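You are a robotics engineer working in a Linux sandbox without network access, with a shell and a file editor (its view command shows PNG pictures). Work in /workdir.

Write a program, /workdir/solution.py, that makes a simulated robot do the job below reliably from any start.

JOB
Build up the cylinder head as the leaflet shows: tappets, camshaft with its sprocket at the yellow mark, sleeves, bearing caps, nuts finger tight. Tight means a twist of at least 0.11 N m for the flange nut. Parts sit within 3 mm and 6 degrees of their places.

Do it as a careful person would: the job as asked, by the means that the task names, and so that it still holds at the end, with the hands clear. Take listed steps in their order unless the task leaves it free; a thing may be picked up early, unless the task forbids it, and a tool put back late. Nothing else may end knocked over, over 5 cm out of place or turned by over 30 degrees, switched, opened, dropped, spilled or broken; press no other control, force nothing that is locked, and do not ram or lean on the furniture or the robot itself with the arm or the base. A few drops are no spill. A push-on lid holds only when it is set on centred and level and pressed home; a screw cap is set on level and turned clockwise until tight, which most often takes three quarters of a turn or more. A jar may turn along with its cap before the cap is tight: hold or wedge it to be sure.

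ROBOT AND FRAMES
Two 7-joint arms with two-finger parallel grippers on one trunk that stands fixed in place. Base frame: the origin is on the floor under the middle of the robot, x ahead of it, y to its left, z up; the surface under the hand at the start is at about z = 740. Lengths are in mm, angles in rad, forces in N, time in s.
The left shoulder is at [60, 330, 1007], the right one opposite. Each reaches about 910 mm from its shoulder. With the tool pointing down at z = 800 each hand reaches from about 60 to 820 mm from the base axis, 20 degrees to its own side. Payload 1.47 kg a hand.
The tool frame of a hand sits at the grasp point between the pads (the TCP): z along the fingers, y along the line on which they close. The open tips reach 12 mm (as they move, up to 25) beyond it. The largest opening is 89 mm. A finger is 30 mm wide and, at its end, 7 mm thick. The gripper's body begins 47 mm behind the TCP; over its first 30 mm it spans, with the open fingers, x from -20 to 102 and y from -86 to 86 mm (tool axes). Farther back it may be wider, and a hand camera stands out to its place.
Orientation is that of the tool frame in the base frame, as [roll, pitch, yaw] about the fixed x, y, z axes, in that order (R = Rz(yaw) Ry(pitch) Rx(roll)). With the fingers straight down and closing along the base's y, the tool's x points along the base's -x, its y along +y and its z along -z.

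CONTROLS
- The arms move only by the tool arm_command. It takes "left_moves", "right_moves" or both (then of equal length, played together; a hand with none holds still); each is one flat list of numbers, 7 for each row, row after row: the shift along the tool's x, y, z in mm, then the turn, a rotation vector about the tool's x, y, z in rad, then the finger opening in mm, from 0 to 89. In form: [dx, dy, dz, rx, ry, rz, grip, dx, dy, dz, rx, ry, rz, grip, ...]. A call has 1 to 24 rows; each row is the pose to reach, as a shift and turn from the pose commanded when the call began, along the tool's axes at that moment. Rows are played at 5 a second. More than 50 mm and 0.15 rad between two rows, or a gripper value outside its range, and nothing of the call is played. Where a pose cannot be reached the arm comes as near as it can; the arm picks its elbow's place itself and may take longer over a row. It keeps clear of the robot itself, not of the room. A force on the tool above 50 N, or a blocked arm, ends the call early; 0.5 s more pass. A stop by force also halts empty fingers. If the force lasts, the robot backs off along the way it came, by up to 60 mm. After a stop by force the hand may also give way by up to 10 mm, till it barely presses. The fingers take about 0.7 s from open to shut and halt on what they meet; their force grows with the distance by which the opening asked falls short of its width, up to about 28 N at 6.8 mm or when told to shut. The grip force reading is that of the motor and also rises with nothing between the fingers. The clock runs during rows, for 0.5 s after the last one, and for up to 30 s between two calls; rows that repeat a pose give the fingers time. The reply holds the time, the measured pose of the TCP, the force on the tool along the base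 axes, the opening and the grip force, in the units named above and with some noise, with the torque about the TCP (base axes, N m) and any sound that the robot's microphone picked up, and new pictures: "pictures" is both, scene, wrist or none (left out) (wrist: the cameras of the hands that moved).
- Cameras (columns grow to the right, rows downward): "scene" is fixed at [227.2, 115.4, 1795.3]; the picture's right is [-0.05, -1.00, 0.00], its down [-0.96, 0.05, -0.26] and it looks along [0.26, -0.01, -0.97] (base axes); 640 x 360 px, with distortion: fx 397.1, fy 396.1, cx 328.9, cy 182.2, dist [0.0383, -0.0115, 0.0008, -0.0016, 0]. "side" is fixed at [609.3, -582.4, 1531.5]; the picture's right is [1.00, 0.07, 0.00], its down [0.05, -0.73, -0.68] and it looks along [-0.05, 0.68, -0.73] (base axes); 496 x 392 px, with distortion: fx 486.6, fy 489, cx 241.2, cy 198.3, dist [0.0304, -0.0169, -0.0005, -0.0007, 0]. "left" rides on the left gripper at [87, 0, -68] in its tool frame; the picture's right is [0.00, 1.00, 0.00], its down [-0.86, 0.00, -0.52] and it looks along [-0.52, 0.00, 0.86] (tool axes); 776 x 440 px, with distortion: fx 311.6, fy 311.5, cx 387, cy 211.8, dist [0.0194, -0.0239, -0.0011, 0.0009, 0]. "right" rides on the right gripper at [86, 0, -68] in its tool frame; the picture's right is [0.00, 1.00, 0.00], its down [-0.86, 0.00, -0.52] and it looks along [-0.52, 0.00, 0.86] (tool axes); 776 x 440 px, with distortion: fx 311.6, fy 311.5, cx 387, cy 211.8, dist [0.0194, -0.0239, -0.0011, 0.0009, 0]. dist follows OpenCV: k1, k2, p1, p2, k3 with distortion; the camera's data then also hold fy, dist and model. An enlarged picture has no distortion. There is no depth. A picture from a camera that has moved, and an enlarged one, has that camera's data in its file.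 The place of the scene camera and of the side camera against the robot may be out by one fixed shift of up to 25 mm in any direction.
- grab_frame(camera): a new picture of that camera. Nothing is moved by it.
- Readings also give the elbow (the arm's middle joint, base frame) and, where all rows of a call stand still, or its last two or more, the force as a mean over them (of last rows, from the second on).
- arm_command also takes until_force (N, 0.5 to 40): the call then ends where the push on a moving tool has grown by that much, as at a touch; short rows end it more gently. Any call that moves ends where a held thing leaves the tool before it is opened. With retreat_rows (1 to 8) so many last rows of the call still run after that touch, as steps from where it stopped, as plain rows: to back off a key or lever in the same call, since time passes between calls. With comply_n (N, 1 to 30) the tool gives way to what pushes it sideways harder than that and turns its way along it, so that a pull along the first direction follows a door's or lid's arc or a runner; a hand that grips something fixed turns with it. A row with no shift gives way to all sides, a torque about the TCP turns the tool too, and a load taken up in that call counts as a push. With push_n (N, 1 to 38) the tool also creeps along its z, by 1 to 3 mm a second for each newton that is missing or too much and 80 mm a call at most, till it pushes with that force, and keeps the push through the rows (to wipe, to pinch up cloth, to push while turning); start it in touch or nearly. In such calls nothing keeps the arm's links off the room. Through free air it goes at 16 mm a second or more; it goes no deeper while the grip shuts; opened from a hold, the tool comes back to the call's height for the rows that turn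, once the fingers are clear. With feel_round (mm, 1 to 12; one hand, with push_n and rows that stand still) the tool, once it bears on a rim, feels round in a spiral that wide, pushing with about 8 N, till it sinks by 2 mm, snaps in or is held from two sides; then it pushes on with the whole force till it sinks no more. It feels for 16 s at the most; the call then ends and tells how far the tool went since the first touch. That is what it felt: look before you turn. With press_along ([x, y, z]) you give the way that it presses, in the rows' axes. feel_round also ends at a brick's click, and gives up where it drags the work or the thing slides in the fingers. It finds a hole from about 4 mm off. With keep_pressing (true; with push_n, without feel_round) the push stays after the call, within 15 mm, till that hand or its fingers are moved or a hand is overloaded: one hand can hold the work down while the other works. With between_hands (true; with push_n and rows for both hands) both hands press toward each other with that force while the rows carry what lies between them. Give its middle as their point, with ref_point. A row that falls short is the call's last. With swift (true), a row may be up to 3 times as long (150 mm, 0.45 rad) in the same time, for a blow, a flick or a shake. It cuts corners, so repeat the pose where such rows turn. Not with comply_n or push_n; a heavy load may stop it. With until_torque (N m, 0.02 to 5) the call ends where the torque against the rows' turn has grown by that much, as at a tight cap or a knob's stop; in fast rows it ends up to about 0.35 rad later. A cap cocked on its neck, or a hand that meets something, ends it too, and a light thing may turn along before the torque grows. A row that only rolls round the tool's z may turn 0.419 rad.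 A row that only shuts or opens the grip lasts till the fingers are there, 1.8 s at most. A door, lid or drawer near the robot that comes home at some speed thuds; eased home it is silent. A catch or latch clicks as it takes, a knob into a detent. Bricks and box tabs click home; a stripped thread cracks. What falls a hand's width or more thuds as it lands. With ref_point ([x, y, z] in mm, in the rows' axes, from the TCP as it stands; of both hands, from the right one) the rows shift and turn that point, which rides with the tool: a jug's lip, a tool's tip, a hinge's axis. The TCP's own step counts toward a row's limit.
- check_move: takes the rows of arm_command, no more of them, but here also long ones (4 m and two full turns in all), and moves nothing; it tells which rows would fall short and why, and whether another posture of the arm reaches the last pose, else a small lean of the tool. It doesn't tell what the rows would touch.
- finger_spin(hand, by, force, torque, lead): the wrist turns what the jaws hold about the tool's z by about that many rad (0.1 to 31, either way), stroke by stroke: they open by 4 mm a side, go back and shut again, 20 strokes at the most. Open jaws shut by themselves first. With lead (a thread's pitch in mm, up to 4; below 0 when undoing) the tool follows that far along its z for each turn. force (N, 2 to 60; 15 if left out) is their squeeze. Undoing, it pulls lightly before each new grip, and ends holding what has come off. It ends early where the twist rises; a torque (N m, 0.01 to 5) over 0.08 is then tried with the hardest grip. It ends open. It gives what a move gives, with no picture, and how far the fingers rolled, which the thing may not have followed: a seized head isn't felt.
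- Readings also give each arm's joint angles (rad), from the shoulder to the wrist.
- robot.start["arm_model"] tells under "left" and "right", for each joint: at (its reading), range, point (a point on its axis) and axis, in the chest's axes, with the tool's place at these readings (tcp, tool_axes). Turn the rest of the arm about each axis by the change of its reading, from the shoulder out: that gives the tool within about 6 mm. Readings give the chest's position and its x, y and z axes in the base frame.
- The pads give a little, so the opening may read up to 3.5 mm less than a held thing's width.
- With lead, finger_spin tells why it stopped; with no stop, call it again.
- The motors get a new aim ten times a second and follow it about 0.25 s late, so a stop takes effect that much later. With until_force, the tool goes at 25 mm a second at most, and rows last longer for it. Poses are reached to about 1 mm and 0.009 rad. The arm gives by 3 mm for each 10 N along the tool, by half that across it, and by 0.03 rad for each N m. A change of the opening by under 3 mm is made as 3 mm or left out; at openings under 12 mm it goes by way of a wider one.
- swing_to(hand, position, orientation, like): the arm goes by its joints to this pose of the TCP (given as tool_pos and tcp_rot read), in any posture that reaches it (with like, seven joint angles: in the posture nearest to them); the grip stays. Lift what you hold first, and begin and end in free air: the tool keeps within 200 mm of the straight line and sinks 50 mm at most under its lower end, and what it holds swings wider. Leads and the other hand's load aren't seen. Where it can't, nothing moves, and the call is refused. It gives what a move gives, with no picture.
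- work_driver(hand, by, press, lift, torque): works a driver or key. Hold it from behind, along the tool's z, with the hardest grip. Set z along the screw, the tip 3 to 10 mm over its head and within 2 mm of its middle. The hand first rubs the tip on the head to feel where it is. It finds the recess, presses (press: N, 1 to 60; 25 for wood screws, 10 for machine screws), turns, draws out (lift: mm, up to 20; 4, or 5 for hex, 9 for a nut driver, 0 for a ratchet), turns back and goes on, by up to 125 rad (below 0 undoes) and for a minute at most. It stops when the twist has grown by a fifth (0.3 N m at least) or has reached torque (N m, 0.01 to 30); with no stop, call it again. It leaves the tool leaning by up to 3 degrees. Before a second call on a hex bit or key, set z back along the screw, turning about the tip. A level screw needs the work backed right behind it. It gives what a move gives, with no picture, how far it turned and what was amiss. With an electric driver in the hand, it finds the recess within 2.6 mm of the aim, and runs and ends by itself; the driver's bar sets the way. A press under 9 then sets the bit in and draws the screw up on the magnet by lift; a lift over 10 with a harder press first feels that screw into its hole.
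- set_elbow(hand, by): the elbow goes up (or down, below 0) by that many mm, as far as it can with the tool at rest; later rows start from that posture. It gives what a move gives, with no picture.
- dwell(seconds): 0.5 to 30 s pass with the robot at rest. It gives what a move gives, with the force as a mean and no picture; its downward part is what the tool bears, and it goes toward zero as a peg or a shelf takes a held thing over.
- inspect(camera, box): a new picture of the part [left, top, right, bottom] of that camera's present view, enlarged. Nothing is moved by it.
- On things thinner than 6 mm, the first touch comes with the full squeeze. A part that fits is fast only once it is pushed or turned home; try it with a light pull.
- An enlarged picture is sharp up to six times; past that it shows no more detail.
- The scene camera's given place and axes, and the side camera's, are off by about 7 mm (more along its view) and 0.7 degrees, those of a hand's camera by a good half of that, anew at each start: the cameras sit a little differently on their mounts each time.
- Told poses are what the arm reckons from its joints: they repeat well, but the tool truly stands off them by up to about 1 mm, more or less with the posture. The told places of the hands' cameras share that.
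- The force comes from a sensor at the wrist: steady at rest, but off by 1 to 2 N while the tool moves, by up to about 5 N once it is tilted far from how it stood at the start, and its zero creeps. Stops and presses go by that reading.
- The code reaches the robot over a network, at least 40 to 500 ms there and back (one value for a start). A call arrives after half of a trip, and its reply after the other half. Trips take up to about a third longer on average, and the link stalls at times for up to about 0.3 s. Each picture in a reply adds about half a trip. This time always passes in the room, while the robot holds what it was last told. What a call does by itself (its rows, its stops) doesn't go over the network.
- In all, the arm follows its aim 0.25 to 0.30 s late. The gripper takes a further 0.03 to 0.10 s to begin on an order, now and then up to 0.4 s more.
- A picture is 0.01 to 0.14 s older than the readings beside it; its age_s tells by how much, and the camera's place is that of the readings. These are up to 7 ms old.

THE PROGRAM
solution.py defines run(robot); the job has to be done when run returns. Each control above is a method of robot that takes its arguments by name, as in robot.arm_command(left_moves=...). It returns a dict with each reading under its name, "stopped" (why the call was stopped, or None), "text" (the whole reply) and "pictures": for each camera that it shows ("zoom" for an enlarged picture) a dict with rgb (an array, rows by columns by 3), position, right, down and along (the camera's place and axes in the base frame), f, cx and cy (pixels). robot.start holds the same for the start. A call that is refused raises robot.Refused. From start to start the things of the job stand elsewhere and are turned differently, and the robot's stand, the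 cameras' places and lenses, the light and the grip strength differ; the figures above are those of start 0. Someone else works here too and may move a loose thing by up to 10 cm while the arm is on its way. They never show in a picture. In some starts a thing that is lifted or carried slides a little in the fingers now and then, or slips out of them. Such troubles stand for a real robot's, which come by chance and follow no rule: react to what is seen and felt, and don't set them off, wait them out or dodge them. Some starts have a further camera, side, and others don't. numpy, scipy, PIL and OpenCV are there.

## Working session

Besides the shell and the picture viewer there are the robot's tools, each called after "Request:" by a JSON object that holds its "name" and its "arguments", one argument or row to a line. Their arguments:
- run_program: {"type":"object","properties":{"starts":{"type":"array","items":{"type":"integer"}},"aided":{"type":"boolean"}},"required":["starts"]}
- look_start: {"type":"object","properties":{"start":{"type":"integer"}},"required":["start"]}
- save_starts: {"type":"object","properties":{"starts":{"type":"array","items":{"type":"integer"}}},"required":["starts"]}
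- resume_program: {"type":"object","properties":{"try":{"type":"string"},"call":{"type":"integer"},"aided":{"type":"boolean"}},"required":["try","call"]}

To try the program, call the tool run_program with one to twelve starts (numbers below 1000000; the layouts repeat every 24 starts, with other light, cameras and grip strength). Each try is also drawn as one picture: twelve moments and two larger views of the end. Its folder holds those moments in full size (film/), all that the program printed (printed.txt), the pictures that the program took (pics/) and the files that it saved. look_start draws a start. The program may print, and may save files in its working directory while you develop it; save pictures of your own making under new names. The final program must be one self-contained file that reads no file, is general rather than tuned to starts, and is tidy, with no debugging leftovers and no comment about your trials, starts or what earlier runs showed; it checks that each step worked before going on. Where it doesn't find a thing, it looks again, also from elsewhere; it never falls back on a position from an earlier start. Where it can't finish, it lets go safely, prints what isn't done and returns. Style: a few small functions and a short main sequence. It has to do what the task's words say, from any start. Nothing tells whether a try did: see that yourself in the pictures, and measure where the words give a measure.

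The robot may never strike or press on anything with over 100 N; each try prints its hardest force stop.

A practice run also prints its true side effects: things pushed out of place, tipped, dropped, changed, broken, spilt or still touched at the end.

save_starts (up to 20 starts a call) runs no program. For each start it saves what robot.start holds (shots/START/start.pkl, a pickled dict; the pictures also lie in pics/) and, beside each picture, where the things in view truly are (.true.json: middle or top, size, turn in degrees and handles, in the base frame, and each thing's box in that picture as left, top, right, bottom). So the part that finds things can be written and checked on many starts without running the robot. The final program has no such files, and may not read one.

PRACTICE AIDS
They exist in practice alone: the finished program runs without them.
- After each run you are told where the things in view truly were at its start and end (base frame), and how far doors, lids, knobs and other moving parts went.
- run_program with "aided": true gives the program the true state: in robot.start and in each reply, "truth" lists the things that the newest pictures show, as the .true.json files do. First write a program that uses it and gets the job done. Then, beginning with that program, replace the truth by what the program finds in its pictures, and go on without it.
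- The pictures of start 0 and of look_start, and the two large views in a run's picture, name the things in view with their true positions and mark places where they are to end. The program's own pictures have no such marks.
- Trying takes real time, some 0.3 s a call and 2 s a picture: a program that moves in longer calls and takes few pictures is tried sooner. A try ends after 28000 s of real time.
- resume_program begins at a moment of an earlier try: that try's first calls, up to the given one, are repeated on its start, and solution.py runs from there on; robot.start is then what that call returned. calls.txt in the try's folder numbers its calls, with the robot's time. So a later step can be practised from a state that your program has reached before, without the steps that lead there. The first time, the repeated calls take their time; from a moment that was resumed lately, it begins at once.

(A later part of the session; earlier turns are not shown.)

```bash
cd /workdir && ls -la . src w runs && wc -l src/*.py
```

```text
.:
total 64
drwxr-xr-x  8 agent agent  4096 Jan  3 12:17 .
drwxr-xr-x 22 root  root   4096 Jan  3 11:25 ..
drwxr-xr-x  2 agent agent  4096 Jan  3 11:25 pics
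drwxr-xr-x 19 agent agent  4096 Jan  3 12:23 runs
drwxr-xr-x 26 agent agent  4096 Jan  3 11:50 shots
-rw-r--r--  1 agent agent 27088 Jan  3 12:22 solution.py
drwxr-xr-x  2 agent agent  4096 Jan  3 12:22 src
drwxr-xr-x  3 agent agent  4096 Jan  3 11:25 start0
drwxr-xr-x  2 agent agent  4096 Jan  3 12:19 w

runs:
total 76
drwxr-xr-x 19 agent agent 4096 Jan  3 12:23 .
drwxr-xr-x  8 agent agent 4096 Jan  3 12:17 ..
drwxr-xr-x  4 agent agent 4096 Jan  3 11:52 003_start0
drwxr-xr-x  4 agent agent 4096 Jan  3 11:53 004_start0
drwxr-xr-x  4 agent agent 4096 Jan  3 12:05 005_start14
drwxr-xr-x  4 agent agent 4096 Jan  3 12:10 006_start14
drwxr-xr-x  4 agent agent 4096 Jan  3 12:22 007_start20
drwxr-xr-x  4 agent agent 4096 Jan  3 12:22 007_start22
drwxr-xr-x  4 agent agent 4096 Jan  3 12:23 008_start0
drwxr-xr-x  4 agent agent 4096 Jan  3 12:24 008_start1
drwxr-xr-x  4 agent agent 4096 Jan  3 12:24 008_start10
drwxr-xr-x  4 agent agent 4096 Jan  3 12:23 008_start2
drwxr-xr-x  4 agent agent 4096 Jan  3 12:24 008_start3
drwxr-xr-x  4 agent agent 4096 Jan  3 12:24 008_start4
drwxr-xr-x  4 agent agent 4096 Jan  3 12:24 008_start5
drwxr-xr-x  4 agent agent 4096 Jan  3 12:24 008_start6
drwxr-xr-x  4 agent agent 4096 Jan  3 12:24 008_start7
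drwxr-xr-x  4 agent agent 4096 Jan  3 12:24 008_start8
drwxr-xr-x  4 agent agent 4096 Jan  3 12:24 008_start9

src:
total 44
drwxr-xr-x 2 agent agent  4096 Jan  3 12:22 .
drwxr-xr-x 8 agent agent  4096 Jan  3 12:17 ..
-rw-r--r-- 1 agent agent 10226 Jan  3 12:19 a_geometry.py
-rw-r--r-- 1 agent agent  7455 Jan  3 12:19 b_vision.py
-rw-r--r-- 1 agent agent  8388 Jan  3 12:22 c_hand.py
-rw-r--r-- 1 agent agent  1019 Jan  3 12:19 dbg_gather.py

w:
total 5996
drwxr-xr-x 2 agent agent    4096 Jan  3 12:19 .
drwxr-xr-x 8 agent agent    4096 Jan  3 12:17 ..
-rw-r--r-- 1 agent agent 1339963 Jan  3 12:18 a.png
-rw-r--r-- 1 agent agent 4742812 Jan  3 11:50 b.png
-rw-r--r-- 1 agent agent    3923 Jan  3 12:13 bahead.py
-rw-r--r-- 1 agent agent     974 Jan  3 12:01 headpos.py
-rw-r--r-- 1 agent agent    1580 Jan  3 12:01 kin.py
-rw-r--r-- 1 agent agent    4773 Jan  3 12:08 lib0.py
-rw-r--r-- 1 agent agent    1639 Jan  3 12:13 m2.py
-rw-r--r-- 1 agent agent    1299 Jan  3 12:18 m3.py
-rw-r--r-- 1 agent agent    1727 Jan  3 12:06 meas.py
-rw-r--r-- 1 agent agent     505 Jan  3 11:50 mont.py
-rw-r--r-- 1 agent agent    1518 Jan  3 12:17 t1.py
-rw-r--r-- 1 agent agent     440 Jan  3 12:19 t2.py
  258 src/a_geometry.py
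  132 src/b_vision.py
  172 src/c_hand.py
   16 src/dbg_gather.py
  578 total
```

```bash
cd /workdir && cat src/a_geometry.py
```

```text
"""Build up the cylinder head: tappets, camshaft, sleeves, bearing caps, nuts.

Poses are 4x4 matrices in the base frame, lengths mm, angles rad. The head's own
frame has x towards the yellow mark, y towards the leaflet and z up from the bench.
"""
import itertools
from dataclasses import dataclass, field

import cv2
import numpy as np
from numpy.linalg import inv, norm
from scipy.ndimage import map_coordinates, maximum_filter
from scipy.optimize import least_squares
from scipy.spatial.transform import Rotation

BENCH = 740.0
QUARTER = np.pi / 2


class Trouble(Exception):
    """A step did not work."""


# ---------------------------------------------------------------- geometry

def frame(x=0.0, y=0.0, z=0.0, yaw=0.0, pitch=0.0, roll=0.0):
    pose = np.eye(4)
    pose[:3, :3] = Rotation.from_euler("xyz", [roll, pitch, yaw]).as_matrix()
    pose[:3, 3] = x, y, z
    return pose


def from_twist(twist):
    """The pose for a shift and a rotation vector."""
    pose = frame(*twist[:3])
    pose[:3, :3] = Rotation.from_rotvec(twist[3:]).as_matrix()
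    return pose


def to_twist(pose):
    return np.r_[pose[:3, 3], Rotation.from_matrix(pose[:3, :3]).as_rotvec()]


def apply(pose, points):
    return np.asarray(points, float) @ pose[:3, :3].T + pose[:3, 3]


def raised(pose, by):
    return frame(z=by) @ pose


def heading(pose):
    return np.arctan2(pose[1, 0], pose[0, 0])


def apart(a, b):
    return norm(a[:3, 3] - b[:3, 3])


def unit(vectors):
    return vectors / (norm(vectors, axis=-1, keepdims=True) + 1e-9)


def outline(corners, spacing):
    """Points along a closed polygon, each followed by the direction of its side."""
    rows = []
    for a, b in zip(corners, np.roll(corners, -1, axis=0)):
        count = int(np.ceil(norm(b - a) / spacing - 1e-6))
        rows += [np.r_[a + (b - a) * (k + 0.5) / count, unit(b - a)] for k in range(count)]
    return np.array(rows)


def ring(radius, z, x=0.0, y=0.0, sides=32, spacing=9.0):
    angles = np.arange(sides) * 2 * np.pi / sides
    return outline(np.c_[x + radius * np.cos(angles), y + radius * np.sin(angles), np.full(sides, z)], spacing)


@dataclass
class Solid:
    """A box about the origin of `pose` whose four edges along z are rounded."""
    pose: np.ndarray
    half: tuple
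    radius: float = 0.0

    def moved(self, pose):
        return Solid(pose @ self.pose, self.half, self.radius)

    def rim(self, z, spacing):
        corners = []
        for k, signs in enumerate([(1, 1), (-1, 1), (-1, -1), (1, -1)]):
            centre = (np.array(self.half[:2]) - self.radius) * signs
            for angle in np.linspace(k, k + 1, 9) * QUARTER:
                corners.append([*(centre + self.radius * np.array([np.cos(angle), np.sin(angle)])), z])
        rows = outline(np.array(corners), spacing)
        return np.c_[apply(self.pose, rows[:, :3]), rows[:, 3:] @ self.pose[:3, :3].T]

    def flanks(self, eye, spacing):
        """The two lines that bound a cylinder as seen from `eye`."""
        x, y, _ = apply(inv(self.pose), eye)
        spread = np.arccos(min(1.0, self.radius / (np.hypot(x, y) + 1e-9)))
        heights = np.arange(spacing / 2 - self.half[2], self.half[2], spacing)
        points = [[self.radius * np.cos(a), self.radius * np.sin(a), z]
                  for a in np.arctan2(y, x) + np.array([-spread, spread]) for z in heights]
        return np.c_[apply(self.pose, points), np.tile(self.pose[:3, 2], (len(points), 1))]

    def skin(self, spacing):
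        axes = [np.linspace(-h, h, 1 + int(np.ceil(2 * h / spacing))) for h in self.half]
        points = np.array(list(itertools.product(*axes)))
        return apply(self.pose, points[(np.abs(points) >= np.array(self.half) - 1e-6).any(1)])


def block(x0, x1, y0, y1, z0, z1, radius=0.0):
    half = abs(x1 - x0) / 2, abs(y1 - y0) / 2, abs(z1 - z0) / 2
    return Solid(frame((x0 + x1) / 2, (y0 + y1) / 2, (z0 + z1) / 2), half, radius)


def post(radius, z0, z1, x=0.0, y=0.0):
    return Solid(frame(x, y, (z0 + z1) / 2), (radius, radius, (z1 - z0) / 2), radius)


def rod(radius, x0, x1, y=0.0, z=0.0):
    return Solid(frame((x0 + x1) / 2, y, z, pitch=QUARTER), (radius, radius, (x1 - x0) / 2), radius)


def distance_to(solids):
    """A function that gives each point's distance from the nearest solid, negative inside."""
    poses = np.array([inv(s.pose) for s in solids])
    halves = np.array([s.half for s in solids])[:, :, None]
    radii = np.array([s.radius for s in solids])[:, None]

    def distance(points):
        x, y, z = (np.abs(poses[:, :3, :3] @ points.T + poses[:, :3, 3:]) - halves).transpose(1, 0, 2)
        return corner(corner(x + radii, y + radii) - radii, z).min(0)

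    def corner(a, b):
        return np.hypot(np.maximum(a, 0), np.maximum(b, 0)) + np.minimum(np.maximum(a, b), 0)

    return distance


@dataclass
class Shape:
    """What a part looks like: its body, its sharp edges and the height of its main face."""
    name: str
    solids: list
    edges: np.ndarray
    face: float
    cylinders: list = field(default_factory=list)

    def placed(self, pose):
        return [solid.moved(pose) for solid in self.solids]

    def visible(self, pose, eye, blockers=()):
        """The edge points that can be seen from `eye`, and the edges' directions there."""
        local_eye = apply(inv(pose), eye)
        rows = np.vstack([self.edges] + [c.flanks(local_eye, 2.0) for c in self.cylinders])
        points, directions = apply(pose, rows[:, :3]), rows[:, 3:] @ pose[:3, :3].T
        distance = distance_to(self.placed(pose) + list(blockers))
        rays, length = unit(eye - points), norm(eye - points, axis=1) - 30
        travelled, clear = np.full(len(points), 1.0), np.ones(len(points), bool)
        for step in range(16):
            going = clear & (travelled < length)
            room = distance(points[going] + rays[going] * travelled[going, None])
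            clear[going] = room > -0.25
            travelled[going] += np.maximum(room, 1.0 + step / 2)
        return points[clear], directions[clear]


# ---------------------------------------------------------------- the parts

BORES = {-119: 14.0, -81: 16.5, -19: 16.5, 19: 14.0, 81: 14.0, 119: 16.5}   # x: tappet radius
TOWERS = (-50, 50)
STUD_Y = 26
BORE_RIM, TOWER_TOP, STUD_TOP = 76.0, 109.7, 139.0


def head_shape():
    body = block(-148, 148, -57.5, 57.5, 6, 66)
    solids, edges = [block(-165, 165, -70, 70, 0, 6), body], [body.rim(body.half[2], 3.0)]
    for x, radius in BORES.items():
        solids.append(post(radius + 3.5, 60, BORE_RIM, x))
        edges += [ring(radius + 3.5, BORE_RIM, x), ring(radius + 1.25, BORE_RIM, x)]
    for x in TOWERS:
        tower = block(x - 9.75, x + 9.75, -35.75, 35.75, 60, TOWER_TOP, 9.75)
        top = tower.rim(tower.half[2], 2.0)
        solids.append(tower)
        edges += [top[np.abs(top[:, 1]) > 14], ring(6.65, TOWER_TOP, x, -STUD_Y)]
        for y in (-STUD_Y, STUD_Y):
            solids += [post(4, TOWER_TOP, STUD_TOP - 2, x, y), post(3, STUD_TOP - 2, STUD_TOP, x, y)]
            edges.append(ring(3, STUD_TOP, x, y))
    return Shape("head", solids, np.vstack(edges), BORE_RIM)


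def tappet_shape(name, radius):
    body = post(radius, 0, 28)
    return Shape(name, [body], np.vstack([ring(radius, 28, sides=64), ring(radius, 0)]), 28, [body])


def sleeve_shape():
    body = post(6, 0, 16)
    return Shape("sleeve", [body], np.vstack([ring(r, z) for r in (4.3, 6) for z in (0, 16)]), 16, [body])


def cap_shape():
    """The arrow and the wide hole are at -y, as on the head."""
    body = block(-9.85, 9.85, -35.85, 35.85, 0, 20, 9.85)
    arrow = outline(np.array([[0, -8.5, 20.3], [6, 3.5, 20.3], [-6, 3.5, 20.3]]), 1.5)
    foot = body.rim(-10, 4.0)
    edges = [body.rim(10, 2.0), foot[np.abs(foot[:, 1]) > 14], ring(6.7, 20, y=-STUD_Y), ring(4.75, 20, y=STUD_Y), arrow]
    return Shape("bearing cap", [body], np.vstack(edges), 20)


def nut_shape():
    """Two flats face along y."""
    edges = [ring(7.5, 11.5, sides=6, spacing=0.8), ring(4.3, 11.5), ring(9, 2), ring(9, 0), ring(4.3, 0)]
    return Shape("nut", [post(9, 0, 2), post(6.9, 2, 11.5)], np.vstack(edges), 11.5)


def lobe_outline(x, angle):
    """A base circle and a smaller nose circle, `angle` from +y towards +z, joined by their tangents."""
    normals = np.array([[0, np.cos(a), np.sin(a)] for a in np.arange(40) * np.pi / 20])
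    nose = 12 * np.array([0, np.cos(angle), np.sin(angle)])
    return outline(np.where((normals @ nose + 7 > 13)[:, None], nose + 7 * normals, 13 * normals) + [x, 0, 0], 2.5)


def camshaft_shape():
    """The axis is x, with the origin midway between the journals and the sprocket at +x."""
    cylinders = [rod(10.3, -135, 155)] + [rod(12, x - 11, x + 11) for x in TOWERS]
    solids = cylinders + [rod(15.5, 36, 39), rod(15.5, 61, 64), rod(25, 155, 162)]
    edges = [s.rim(end * s.half[2], 9.0) for s in solids for end in (-1, 1)]
    for x, angle in zip(BORES, np.radians([90, 30, 210, 330, 150, 270])):
        solids = solids + [rod(13, x - 6, x + 6), rod(7, x - 6, x + 6, 12 * np.cos(angle), 12 * np.sin(angle))]
        edges += [lobe_outline(x - 6, angle), lobe_outline(x + 6, angle)]
    return Shape("camshaft", solids, np.vstack(edges), 0, cylinders)


HEAD, CAMSHAFT, SLEEVE, CAP, NUT = head_shape(), camshaft_shape(), sleeve_shape(), cap_shape(), nut_shape()
SMALL_TAPPET, LARGE_TAPPET = tappet_shape("small tappet", 14.0), tappet_shape("large tappet", 16.5)


def tip_length(gap):
    """How far the finger tips stand out beyond the TCP; they swing on 55 mm links."""
    return np.sqrt(55 ** 2 - (gap / 2 - 9) ** 2) - 30


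def finger_solids(gap):
    tip, solids = tip_length(gap), []
    for side in (-1, 1):
        for width, thickness, near, far in (15, 7, 0, 45), (8, 12, 11, 30), (10, 19, 28, 50):
            solids.append(block(-width, width, side * gap / 2, side * (gap / 2 + thickness), tip - far, tip - near))
    return solids


def body_solids(gap):
    """The finger links, the gripper's housing, the camera and the wrist."""
    return [block(-10, 10, -48 - gap * 0.43, 48 + gap * 0.43, -80, -28), block(-25, 25, -52, 52, -77, -47),
            block(-45, 45, -55, 55, -230, -77), block(70, 102, -25, 25, -110, -50)]
```

```bash
cd /workdir && cat src/b_vision.py src/c_hand.py src/dbg_gather.py
```

```text
# ---------------------------------------------------------------- vision

class View:
    """One picture of a hand camera. `told` is the camera's pose as reported, `pose` as corrected."""

    def __init__(self, picture, correction, fingers=()):
        self.rgb = cv2.GaussianBlur(picture["rgb"].astype(np.float32), (0, 0), 0.8)
        self.told = frame(*picture["position"])
        self.told[:3, :3] = Rotation.from_matrix(np.c_[picture["right"], picture["down"], picture["along"]]).as_matrix()
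        self.pose = self.told @ correction
        self.eye = self.pose[:3, 3]
        self.focal = np.array([picture["f"], picture.get("fy", picture["f"])])
        self.centre = np.array([picture["cx"], picture["cy"]])
        self.size = np.array(self.rgb.shape[1::-1])
        self.lens = np.zeros(5) if picture.get("dist") is None else picture["dist"]
        self.fingers = list(fingers)

    def project(self, points, pose=None):
        local = apply(inv(self.pose if pose is None else pose), points)
        x, y = np.clip(local[:, :2] / np.maximum(local[:, 2:], 1.0), -1.5, 1.5).T
        k1, k2, p1, p2, k3 = self.lens
        r2 = x * x + y * y
        bulge = 1 + r2 * (k1 + r2 * (k2 + r2 * k3))
        bent = np.c_[x * bulge + 2 * p1 * x * y + p2 * (r2 + 2 * x * x), y * bulge + 2 * p2 * x * y + p1 * (r2 + 2 * y * y)]
        return bent * self.focal + self.centre

    def inside(self, pixels, margin=4):
        return ((pixels > margin) & (pixels < self.size - 1 - margin)).all(-1)

    def pixel_size(self, point):
        return apply(inv(self.pose), point)[2] / self.focal[0]

    def colours(self, pixels):
        return np.stack([map_coordinates(self.rgb[..., c], [pixels[..., 1], pixels[..., 0]], order=1, mode="nearest")
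                         for c in range(3)], -1)

    def from_above(self, centre, half, step):
        """The level square about `centre` as if seen from straight above (columns x, rows y)."""
        ticks = np.arange(-int(half / step), int(half / step) + 1) * step
        x, y = np.meshgrid(ticks, ticks)
        pixels = self.project(centre + np.c_[x.ravel(), y.ravel(), np.zeros(x.size)]).reshape(*x.shape, 2)
        blur = step / self.pixel_size(centre) / 2
        rgb = cv2.GaussianBlur(self.rgb, (0, 0), blur) if blur > 0.7 else self.rgb
        return cv2.remap(rgb, pixels.astype(np.float32), None, cv2.INTER_LINEAR), self.inside(pixels), ticks


def edge_field(rgb):
    """Edge directions as doubled-angle vectors, of length near 1 at a clear edge in brightness and colour."""
    total = 0
    for layer, contrast in (rgb.mean(2), 6.0), (rgb[..., 0] - rgb[..., 2], 6.0):
        dx, dy = (cv2.Sobel(layer, cv2.CV_32F, *order) / 8 for order in ((1, 0), (0, 1)))
        total = total + np.array([dx * dx - dy * dy, 2 * dx * dy]) / (dx * dx + dy * dy + contrast ** 2) / 2
    return total


def search(view, shape, guess, half, turns=(0.0,), step=None, count=1, blockers=()):
    """Slide and turn the shape's edges over the picture, up to `half` from `guess`; the best poses."""
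    centre = apply(guess, [0, 0, shape.face])
    radius = norm(shape.edges[:, :3] - [0, 0, shape.face], axis=1).max() * 1.2
    step = max(step or radius / 120, view.pixel_size(centre))
    rgb, valid, ticks = view.from_above(centre, half + radius, step)
    edges = edge_field(rgb) * cv2.erode(valid.astype(np.uint8), None)
    reach = int(radius / step)
    best, best_turn = np.full(valid.shape, -1.0), np.zeros(valid.shape)
    pivot = frame(*guess[:3, 3])
    for turn in turns:
        points, directions = shape.visible(pivot @ frame(yaw=turn) @ inv(pivot) @ guess, view.eye, blockers)
        start, end = (view.eye + (p - view.eye) * (centre[2] - view.eye[2]) / (p[:, 2:] - view.eye[2])
                      for p in (points, points + directions / 10))
        angle = 2 * np.arctan2(*(end - start)[:, 1::-1].T)
        cells = np.clip(np.round((start - centre)[:, :2] / step).astype(int) + reach, 0, 2 * reach)
        score = np.zeros(valid.shape)
        for layer, weights in zip(edges, (-np.cos(angle), -np.sin(angle))):
            kernel = np.zeros((2 * reach + 1,) * 2, np.float32)
            np.add.at(kernel, (cells[:, 1], cells[:, 0]), weights / max(len(points), 1))
            score += cv2.filter2D(layer.astype(np.float32), -1, kernel, borderType=cv2.BORDER_CONSTANT)
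        best_turn[score > best] = turn
        best = np.maximum(best, score)
    best[~valid | (np.maximum(*np.meshgrid(abs(ticks), abs(ticks))) > half)] = -1
    rows, columns = np.nonzero((best == maximum_filter(best, max(3, int(10 / step)))) & (best > 0.1))
    order = np.argsort(-best[rows, columns])[:count]
    return [frame(ticks[c], ticks[r]) @ pivot @ frame(yaw=best_turn[r, c]) @ inv(pivot) @ guess
            for r, c in zip(rows[order], columns[order])]


def edge_offsets(view, pixels, normals, span):
    """How far along its normal the clearest near edge lies from each pixel; nan where there is none."""
    steps = np.arange(-span - 1, span + 1.01, 0.5)
    line = pixels[:, None] + normals[:, None] * steps[:, None]
    along = normals[:, None, ::-1] * [1, -1]
    profile = np.mean([view.colours(line + k * along) for k in (-1.5, 0, 1.5)], 0)
    slope = norm(profile[:, 2:] - profile[:, :-2], axis=2)
    before, here, after = slope[:, :-2], slope[:, 1:-1], slope[:, 2:]
    peaks = (here >= before) & (here > after) & (here > 4.0)
    merit = peaks * here / (here + 12.0) * np.exp(-(steps[2:-2] / span) ** 2)
    pick = np.arange(len(pixels)), merit.argmax(1)
    exact = (before[pick] - after[pick]) / np.minimum(before[pick] - 2 * here[pick] + after[pick], -1e-6) / 4
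    return np.where(peaks[pick], steps[2:-2][pick[1]] + exact, np.nan)


LEVEL = np.array([5, 5, 0, 0, 0, 0.2])   # how far a fit may shift (mm) and turn (rad) a level part
FREE = np.array([5, 5, 5, 0.1, 0.1, 0.1])


def refine(view, shape, guess, slack=LEVEL, span=1.5, blockers=()):
    """Fit the shape's edges to the picture. Gives the pose and the share of the edges that were found."""
    twist, pixel = np.zeros(6), view.pixel_size(guess[:3, 3])
    points, directions = shape.visible(guess, view.eye, view.fingers + list(blockers))
    shown = view.inside(view.project(points)) & (norm(np.cross(directions, unit(points - view.eye)), axis=1) > 0.3)
    points, directions = points[shown], directions[shown]
    if len(points) < 20:
        return guess, 0.0
    along = unit(view.project(points + directions / 10) - view.project(points))
    normals, local = along[:, ::-1] * [-1, 1], apply(inv(guess), points)

    def pixels_at(twist):
        return view.project(apply(guess @ from_twist(twist * slack), local))

    for width in np.geomspace(max(span / pixel, 2.5), 2.0, 5):
        pixels = pixels_at(twist)
        offsets = edge_offsets(view, pixels, normals, width)
        found = np.isfinite(offsets)
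        jacobian = np.stack([((pixels_at(twist + d) - pixels) * normals).sum(1) / 0.01 for d in np.eye(6) * 0.01], 1)[found]
        change = np.zeros(6)
        for _ in range(5):
            weights = 0.2 / (1 + ((offsets[found] - jacobian @ change) / (width / 3)) ** 2)
            change = np.linalg.solve(jacobian.T * weights @ jacobian + np.eye(6), jacobian.T * weights @ offsets[found] - twist)
        twist += change
    offsets = edge_offsets(view, pixels_at(twist), normals, 3.0 + 0.3 / pixel)
    return guess @ from_twist(twist * slack), float(np.mean(np.abs(offsets) < 0.7 + 0.15 / pixel))


# ---------------------------------------------------------------- the arms

CRUISE = 950.0   # TCP height at which a held part clears the studs


def attitude(yaw, lean=0.0, roll=0.0):
    """Fingers down with the camera towards `yaw`, tips swung that way by `lean` and sideways by `roll`."""
    return frame(yaw=yaw, pitch=-lean, roll=np.pi + roll)


def angles_of(pose):
    return Rotation.from_matrix((pose @ frame(roll=np.pi))[:3, :3]).as_euler("xyz")


class Hand:
    """One arm with its gripper and camera."""

    def __init__(self, robot, side):
        self.robot, self.side, self.reply = robot, side, robot.start
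        self.outward = 1 if side == "left" else -1
        self.shoulder = np.array(robot.start["chest position"]) + [60, 330 * self.outward, 0]
        self.grip = 89.0
        self.correction = np.eye(4)
        self.lens = View(robot.start["pictures"][side], self.correction)
        self.mount = inv(self.pose) @ self.lens.told
        self.rest = frame(300, 400 * self.outward, 1120) @ attitude(0)
        self.head = None

    def reading(self, name):
        return np.array(self.reply[f"{self.side}_{name}"])

    @property
    def pose(self):
        return frame(*self.reading("tool_pos"), *self.reading("tcp_rot")[::-1])

    @property
    def gap(self):
        return float(self.reading("finger_gap"))

    def bearing(self, pose):
        return np.arctan2(*(pose[:3, 3] - self.shoulder)[1::-1])

    def comfort(self, pose):
        """Room left (as mm) before the arm is stretched, folded up, straight in the wrist or wound up."""
        axis = pose[:3, 2]
        flange = pose[:3, 3] - 247 * axis - self.shoulder
        outward = unit(flange - axis * (flange @ axis))
        wrist = flange - 76 * outward
        span, level = norm(wrist), norm(wrist[:2])
        slope = np.arctan2(wrist[2], level) - np.arccos(np.clip((span ** 2 + 34700) / (702.4 * span), -1, 1)) - 0.22
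        forearm = np.r_[np.cos(slope) * wrist[:2] / level, np.sin(slope)]
        yaw = angles_of(pose)[2]
        return min(640 - span, level - 200, 150 * (forearm @ outward - 0.3),
                   100 * (2.5 - max(abs(yaw), abs(yaw - self.bearing(pose)))))

    def within_reach(self, pose):
        """The pose, moved towards or away from the shoulder as far as the arm needs."""
        way = np.r_[unit((pose[:3, 3] - self.shoulder)[:2]), 0]
        shifted = [frame(*way * by) @ pose for by in sorted(range(-300, 301, 10), key=abs)]
        return next((p for p in shifted if self.comfort(p) > 10), pose)

    def play(self, poses, grips=None, **options):
        """One row for each pose; tells whether the call was stopped."""
        back, grips = inv(self.pose), grips or [self.grip] * len(poses)
        rows = [float(v) for pose, grip in zip(poses, grips) for v in (*to_twist(back @ pose), grip)]
        self.grip = grips[-1]
        self.reply = self.robot.arm_command(**{f"{self.side}_moves": rows}, **options)
        return self.reply["stopped"] is not None

    def path(self, goal, step):
        start = self.pose
        turn = angles_of(goal) - angles_of(start)
        count = 1 + int(max(apart(start, goal) / step, norm(turn) / min(0.13, step / 200)))
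        return [frame(*start[:3, 3] + share * (goal - start)[:3, 3], *(angles_of(start) + share * turn)[::-1]) @ attitude(0)
                for share in np.arange(1, count + 1) / count]

    def move(self, goal, step=45.0):
        """Go straight to the pose through free air."""
        path = self.path(goal, step)
        for first in range(0, len(path), 24):
            if self.play(path[first:first + 24]):
                raise Trouble(f"the {self.side} arm was {self.reply['stopped']}")

    def settle(self, goal):
        """Go to the pose and take out what the arm falls short by."""
        self.move(goal)
        for _ in range(3):
            if apart(self.pose, goal) > 0.25:
                self.play([goal] * 2)
        if apart(self.pose, goal) > 3:
            raise Trouble(f"the {self.side} arm fell short")

    def travel(self, goal, step=45.0):
        """Go up, across and down to the pose."""
        if norm((self.pose - goal)[:2, 3]) > 10 or norm(angles_of(self.pose) - angles_of(goal)) > 0.1:
            for end in self.pose, goal:
                if end[2, 3] < CRUISE - 2:
                    self.move(raised(end, CRUISE - end[2, 3]), step)
        self.move(goal, step)

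    def swing_to_rest(self):
        """Take a fresh posture, elbow up and wrist unwound."""
        swivel = -self.outward * float(self.bearing(self.rest))
        self.reply = self.robot.swing_to(hand=self.side, position=self.rest[:3, 3].tolist(), orientation=[np.pi, 0.0, 0.0],
                                         like=[swivel, -0.7, 0.0, 2.2, 0.0, 1.6, swivel])

    def look(self, at=None, width=None):
        """A picture, enlarged to about `width` mm around the point `at` if that is given."""
        if at is None:
            picture = self.robot.grab_frame(camera=self.side)["pictures"][self.side]
        else:
            self.lens.pose = self.pose @ self.mount @ self.correction
            size = self.lens.size
            half = size * np.clip(width / self.lens.pixel_size(at) / size[0], 1 / 6, 0.9) / 2
            centre = np.clip(self.lens.project([at])[0], half, size - half)
            box = [int(v) for v in (*(centre - half), *(centre + half))]
            picture = self.robot.inspect(camera=self.side, box=box)["pictures"]["zoom"]
        return View(picture, self.correction, [s.moved(self.pose) for s in finger_solids(self.gap)])

    def camera_over(self, point, height, yaw=0.0, lean=0.54):
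        """The tool pose, within reach, that has the camera `height` above the point."""
        turned = attitude(yaw, lean)
        return self.within_reach(frame(*point + [0, 0, height] - (turned @ self.mount)[:3, 3]) @ turned)


# ---------------------------------------------------------------- finding the head

def fit_head(hand, guess, play):
    """The head's pose as one enlarged picture shows it; `play` is how far off the guess may be."""
    view = hand.look(apply(guess, [0, 0, 100]), 360)
    turns = np.radians([-2, -1, 0, 1, 2])
    fits = [refine(view, HEAD, pose, FREE, 4.0) for pose in search(view, HEAD, guess, play, turns)]
    pose, score = refine(view, HEAD, fits[0][0], FREE) if fits else (guess, 0.0)
    return view, pose, score


def find_head(hand):
    for x, y in (520, 40), (400, 40), (560, 200), (400, 200):
        hand.move(hand.camera_over(np.array([x, y * hand.outward, BENCH]), 470))
        view = hand.look()
        for pose in search(view, HEAD, frame(x + 60, 0, BENCH, -QUARTER), 330, np.radians(np.arange(-30, 31, 2)), count=3):
            pose = search(view, HEAD, pose, 30, np.radians([-2, -1, 0, 1, 2]))[0]
            _, pose, score = fit_head(hand, pose, 20)
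            if score > 0.5:
                return frame(*pose[:2, 3], BENCH, heading(pose))
    raise Trouble("the cylinder head was not found")


def calibrate(hand, guess):
    """See the head from several sides; find where it stands and how the camera really sits on the hand."""
    sightings = []
    for turn, lean, ahead in (0.0, 0.1, 60), (-1.1, 0.5, 0), (0.0, 0.7, -40), (1.1, 0.5, 0):
        yaw = hand.bearing(guess) * 0.7 + turn
        hand.move(hand.camera_over(apply(guess, [0, ahead, 0]), 370, yaw, lean))
        view, pose, score = fit_head(hand, guess, 20)
        if score > 0.5:
            points = HEAD.visible(pose, view.eye, view.fingers)[0][::5]
            points = points[view.inside(view.project(points))]
            sightings.append((view, apply(inv(pose), points), view.project(points), view.pixel_size(pose[:3, 3])))
    if len(sightings) < 3:
        raise Trouble(f"the {hand.side} camera did not see the head well")

    def misfit(values):
        head, correction = guess @ frame(*values[:4]), from_twist(values[4:])
        errors = [(view.project(apply(head, points), view.told @ correction) - pixels).ravel() * size / np.sqrt(len(points))
                  for view, points, pixels, size in sightings]
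        return np.concatenate(errors + [[(head[2, 3] - BENCH) * 0.3], values[4:7] * 0.03, values[7:] * 20])

    values = least_squares(misfit, np.zeros(10), x_scale=[1, 1, 1, 0.01, 1, 1, 1, 0.01, 0.01, 0.01]).x
    hand.head, hand.correction = guess @ frame(*values[:4]), from_twist(values[4:])


import pickle,time
np.set_printoptions(precision=2,suppress=True,linewidth=170)
_fh=fit_head
def fit_head(hand,guess,play):
    r=_fh(hand,guess,play);print(' fit_head',hand.side,r[1][:3,3],round(r[2],2),'comfort %.0f'%hand.comfort(hand.pose),hand.reading('joint angles'));return r
def run(robot):
    hands=[Hand(robot,s) for s in('left','right')];out={}
    for h in hands:h.swing_to_rest()
    guess=find_head(hands[1])
    for h in hands[::-1]:
        calibrate(h,guess);print(h.side,'HEAD',h.head[:3,3],np.degrees(heading(h.head)).round(2),to_twist(h.correction)*[1,1,1,300,300,300])
        h.move(h.camera_over(apply(h.head,[-190*h.outward,-100,0]),400));out[h.side]=dict(head=h.head,corr=h.correction,pose=h.pose,pics=[robot.grab_frame(camera=h.side)['pictures'][h.side]])
        for box in([60,0,420,204],[356,0,716,204],[60,170,420,374],[356,170,716,374]):out[h.side]['pics'].append(robot.inspect(camera=h.side,box=box)['pictures']['zoom'])
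        h.move(h.rest)
    pickle.dump(out,open('out.pkl','wb'))
```

View /workdir/start0/pics/000_side.png

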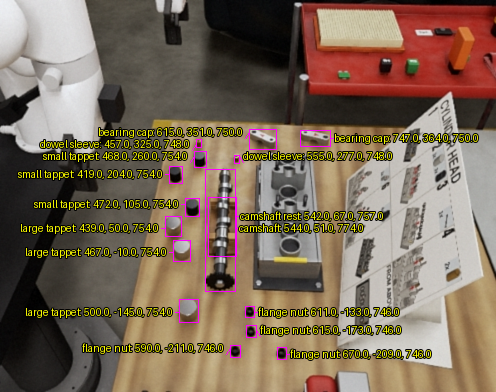

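```bash
cd /workdir && cat w/mont.py w/t1.py w/kin.py && ls runs/008_start0 runs/008_start0/pics && python3 -c "
import json;d=json.load(open('shots/0/pics/000_scene.true.json'));print(json.dumps(d)[:2500])" ; ls shots/0 shots/0/pics
```

```text
import cv2,sys,numpy as np
def mont(ims,cols,out=None):
    h=max(i.shape[0] for i in ims);w=max(i.shape[1] for i in ims)
    rows=(len(ims)+cols-1)//cols
    M=np.zeros((rows*h,cols*w,3),np.uint8)
    for k,i in enumerate(ims):
        if i.ndim==2:i=cv2.cvtColor(i,cv2.COLOR_GRAY2BGR)
        M[k//cols*h:k//cols*h+i.shape[0],k%cols*w:k%cols*w+i.shape[1]]=i
    if out:cv2.imwrite(out,M)
    return M
if __name__=='__main__':
    mont([cv2.imread(f) for f in sys.argv[3:]],int(sys.argv[2]),sys.argv[1])
import sys,time,pickle;sys.path.insert(0,'w')
exec(open('src/a_geometry.py').read());exec(open('src/b_vision.py').read())
from mont import mont
np.set_printoptions(precision=2,suppress=True,linewidth=170)
def draw(view,shape,pose,im=None,col=(0,0,255),blockers=()):
    if im is None: im=view.rgb[:,:,::-1].astype(np.uint8).copy()
    for u in view.project(shape.visible(pose,view.eye,view.fingers+list(blockers))[0]):
        if abs(u).max()<2000: cv2.circle(im,(int(u[0]*16),int(u[1]*16)),12,col,-1,cv2.LINE_AA,4)
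    return im
if __name__=='__main__':
  O=pickle.load(open('runs/006_start14/out.pkl','rb'));ims=[]
  for n in['h0','h1','c0']:
    v=View(O[n],np.eye(4));t=time.time()
    p=search(v,HEAD,frame(600,0,BENCH,-QUARTER),300,np.radians(np.arange(-30,31,3)))[0];t1=time.time()
    q,s=refine(v,HEAD,p,FREE,3);print(n,to_twist(p),to_twist(q),s,t1-t,time.time()-t1)
  ims.append(draw(v,HEAD,q))
  for n,sh,g,turns in[('c0',CAMSHAFT,frame(450,-50,774,-QUARTER),np.radians(np.arange(-30,31,2))),('c0_1',CAMSHAFT,None,0),('n_0',NUT,frame(453,-315,740),np.radians(np.arange(0,60,10))),('n_1',LARGE_TAPPET,frame(334,-233,740),[0]),('b2_0',CAP,frame(481,143,740),np.radians(np.arange(0,360,6))),('s2_0',SLEEVE,frame(511,187,740),[0])]:
    v=View(O[n],np.eye(4));t=time.time()
    p=q if g is None else search(v,sh,g,100 if sh is CAMSHAFT else 15,turns)[0];t1=time.time()
    q,s=refine(v,sh,p);print(n,to_twist(p),to_twist(q),s,t1-t,time.time()-t1)
    if n!='c0':ims.append(draw(v,sh,q))
  mont(ims,2,'w/a.png')
import numpy as np,pickle
from scipy.spatial.transform import Rotation as Rot
class Kin:
    def __init__(s,start,side):
        m=start['arm_model'][side]
        s.q0=np.array(m['at']);s.lim=np.array(m['range'])
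        C=np.array(start['chest axes']).T;c=np.array(start['chest position'])
        s.pt=np.array(m['point'])@C.T+c;a=np.array(m['axis'])@C.T;s.ax=a/np.linalg.norm(a,axis=1)[:,None]
        s.p0=C@np.array(m['tcp'])+c;s.R0=C@np.array(m['tool_axes']).T
    def fk(s,q):
        R=np.eye(3);t=np.zeros(3);P=[];A=[]
        Rs=Rot.from_rotvec(s.ax*(q-s.q0)[:,None]).as_matrix()
        for i in range(7):
            P.append(R@s.pt[i]+t);A.append(R@s.ax[i])
            t=t+R@(s.pt[i]-Rs[i]@s.pt[i]);R=R@Rs[i]
        return R@s.p0+t,R@s.R0,np.array(P),np.array(A)
    def ik(s,p,R,q,it=60):
        q=np.array(q,float)
        for _ in range(it):
            pp,RR,P,A=s.fk(q)
            e=np.r_[(p-pp)/300,Rot.from_matrix(R@RR.T).as_rotvec()]
            if np.abs(e).max()<1e-3:break
            J=np.r_[np.cross(A,pp-P).T/300,A.T]
            dq=J.T@np.linalg.solve(J@J.T+1e-3*np.eye(6),e)
            q=np.clip(q+dq*min(1,.3/np.abs(dq).max()),*s.lim.T)
        return q,np.abs(e).max()
if __name__=='__main__':
    d=pickle.load(open('shots/0/start.pkl','rb'))
    for side in('left','right'):
        k=Kin(d,side)
        np.set_printoptions(precision=1,suppress=True)
        p,R,P,A=k.fk(np.zeros(7));print(p,'\n',R,'\n',P,'\n',A)
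    p,R,P,A=k.fk(np.array([0.775, 0.428, -0.101, 1.312, -0.318, 1.031, -2.339]));print(p,Rot.from_matrix(R).as_euler('xyz'))
runs/008_start0:
calls.txt
film
film.png
out.pkl
pics
printed.txt
solution.py

runs/008_start0/pics:
000_left.json
000_left.png
000_right.json
000_right.png
000_scene.json
000_scene.png
000_side.json
000_side.png
005_right.json
005_right.png
006_zoom.json
006_zoom.png
009_zoom.json
009_zoom.png
011_zoom.json
011_zoom.png
014_zoom.json
014_zoom.png
016_zoom.json
016_zoom.png
019_right.json
019_right.png
020_zoom.json
020_zoom.png
021_zoom.json
021_zoom.png
022_zoom.json
022_zoom.png
023_zoom.json
023_zoom.png
027_zoom.json
027_zoom.png
029_zoom.json
029_zoom.png
032_zoom.json
032_zoom.png
034_zoom.json
034_zoom.png
037_left.json
037_left.png
038_zoom.json
038_zoom.png
039_zoom.json
039_zoom.png
040_zoom.json
040_zoom.png
041_zoom.json
041_zoom.png
{"time_s": 0.0, "things": [{"name": "small tappet", "centre": [468.0, 260.0, 754.0], "size": [28.0, 28.0, 28.0], "yaw": 34.0, "tilt": 0, "foot_top_z": [740.0, 768.0], "box": [274, 201, 286, 213]}, {"name": "large tappet", "centre": [439.0, 50.0, 754.0], "size": [33.0, 33.0, 28.0], "yaw": 5.0, "tilt": 0, "foot_top_z": [740.0, 768.0], "box": [352, 206, 365, 219]}, {"name": "large tappet", "centre": [467.0, -10.0, 754.0], "size": [33.0, 33.0, 28.0], "yaw": -71.0, "tilt": 0, "foot_top_z": [740.0, 768.0], "box": [373, 194, 387, 208]}, {"name": "small tappet", "centre": [419.0, 204.0, 754.0], "size": [28.0, 28.0, 28.0], "yaw": -128.0, "tilt": 0, "foot_top_z": [740.0, 768.0], "box": [296, 218, 307, 230]}, {"name": "small tappet", "centre": [472.0, 105.0, 754.0], "size": [28.0, 28.0, 28.0], "yaw": -176.0, "tilt": 0, "foot_top_z": [740.0, 768.0], "box": [332, 196, 343, 208]}, {"name": "large tappet", "centre": [500.0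, -145.0, 754.0], "size": [33.0, 33.0, 28.0], "yaw": -95.0, "tilt": 0, "foot_top_z": [740.0, 768.0], "box": [422, 180, 434, 192]}, {"name": "camshaft", "centre": [544.0, 51.0, 774.0], "size": [302.0, 54.0, 54.0], "yaw": -87.0, "tilt": 4, "foot_top_z": [745.0, 803.0], "box": [300, 157, 412, 184]}, {"name": "dowel sleeve", "centre": [457.0, 325.0, 748.0], "size": [12.0, 12.0, 16.0], "yaw": -48.0, "tilt": 0, "foot_top_z": [740.0, 756.0], "box": [253, 210, 259, 215]}, {"name": "bearing cap", "centre": [615.0, 351.0, 750.0], "size": [20.0, 72.0, 21.0], "yaw": -121.0, "tilt": 0, "foot_top_z": [740.0, 761.0], "box": [238, 145, 256, 170]}, {"name": "dowel sleeve", "centre": [555.0, 277.0, 748.0], "size": [12.0, 12.0, 16.0], "yaw": 46.0, "tilt": 0, "foot_top_z": [740.0, 756.0], "box": [271, 174, 276, 180]}, {"name": "bearing cap", "centre": [747.0, 364.0, 750.0], "size": [20.0, 72.0, 21.0], "yaw": 74.0, "tilt": 0, "foot_top_z": [740.0, 761.0], "box": [235, 102, 249, 127]}, {"name": "flange nut", "centre": [615.0, -173.0, 746.0], "size": [18.0, 18.0, 12.0], "yaw": 3.0, "tilt": 0, "foot_top_z": [740.0, 751.0], "box": [430, 144, 437, 151]}, {"name": "flange nut", "centre": [611.0, -133.0, 746.0], "size": [18.0, 18.0, 12.0], "yaw": -50.0, "tilt": 0, "foot_top_z": [740.0, 751.0], "box": [416, 147, 422, 153]}, {"name": "flange nut", "centre": [670.0, -209.0, 746.0], "size": [18.0, 18.0, 12.0], "yaw": -29.0, "tilt": 0, "foot_top_z": [740.0, 751.0], "box": [440, 126, 447, 132]}, {"name": "flange nut", "centre": [590.0, -211.0, 746.0], "size": [18.0, 18.0, 12.0], "yaw": 
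shots/0:
pics
start.pkl

shots/0/pics:
000_left.json
000_left.png
000_left.true.json
000_right.json
000_right.png
000_right.true.json
000_scene.json
000_scene.png
000_scene.true.json
000_side.json
000_side.png
000_side.true.json
```

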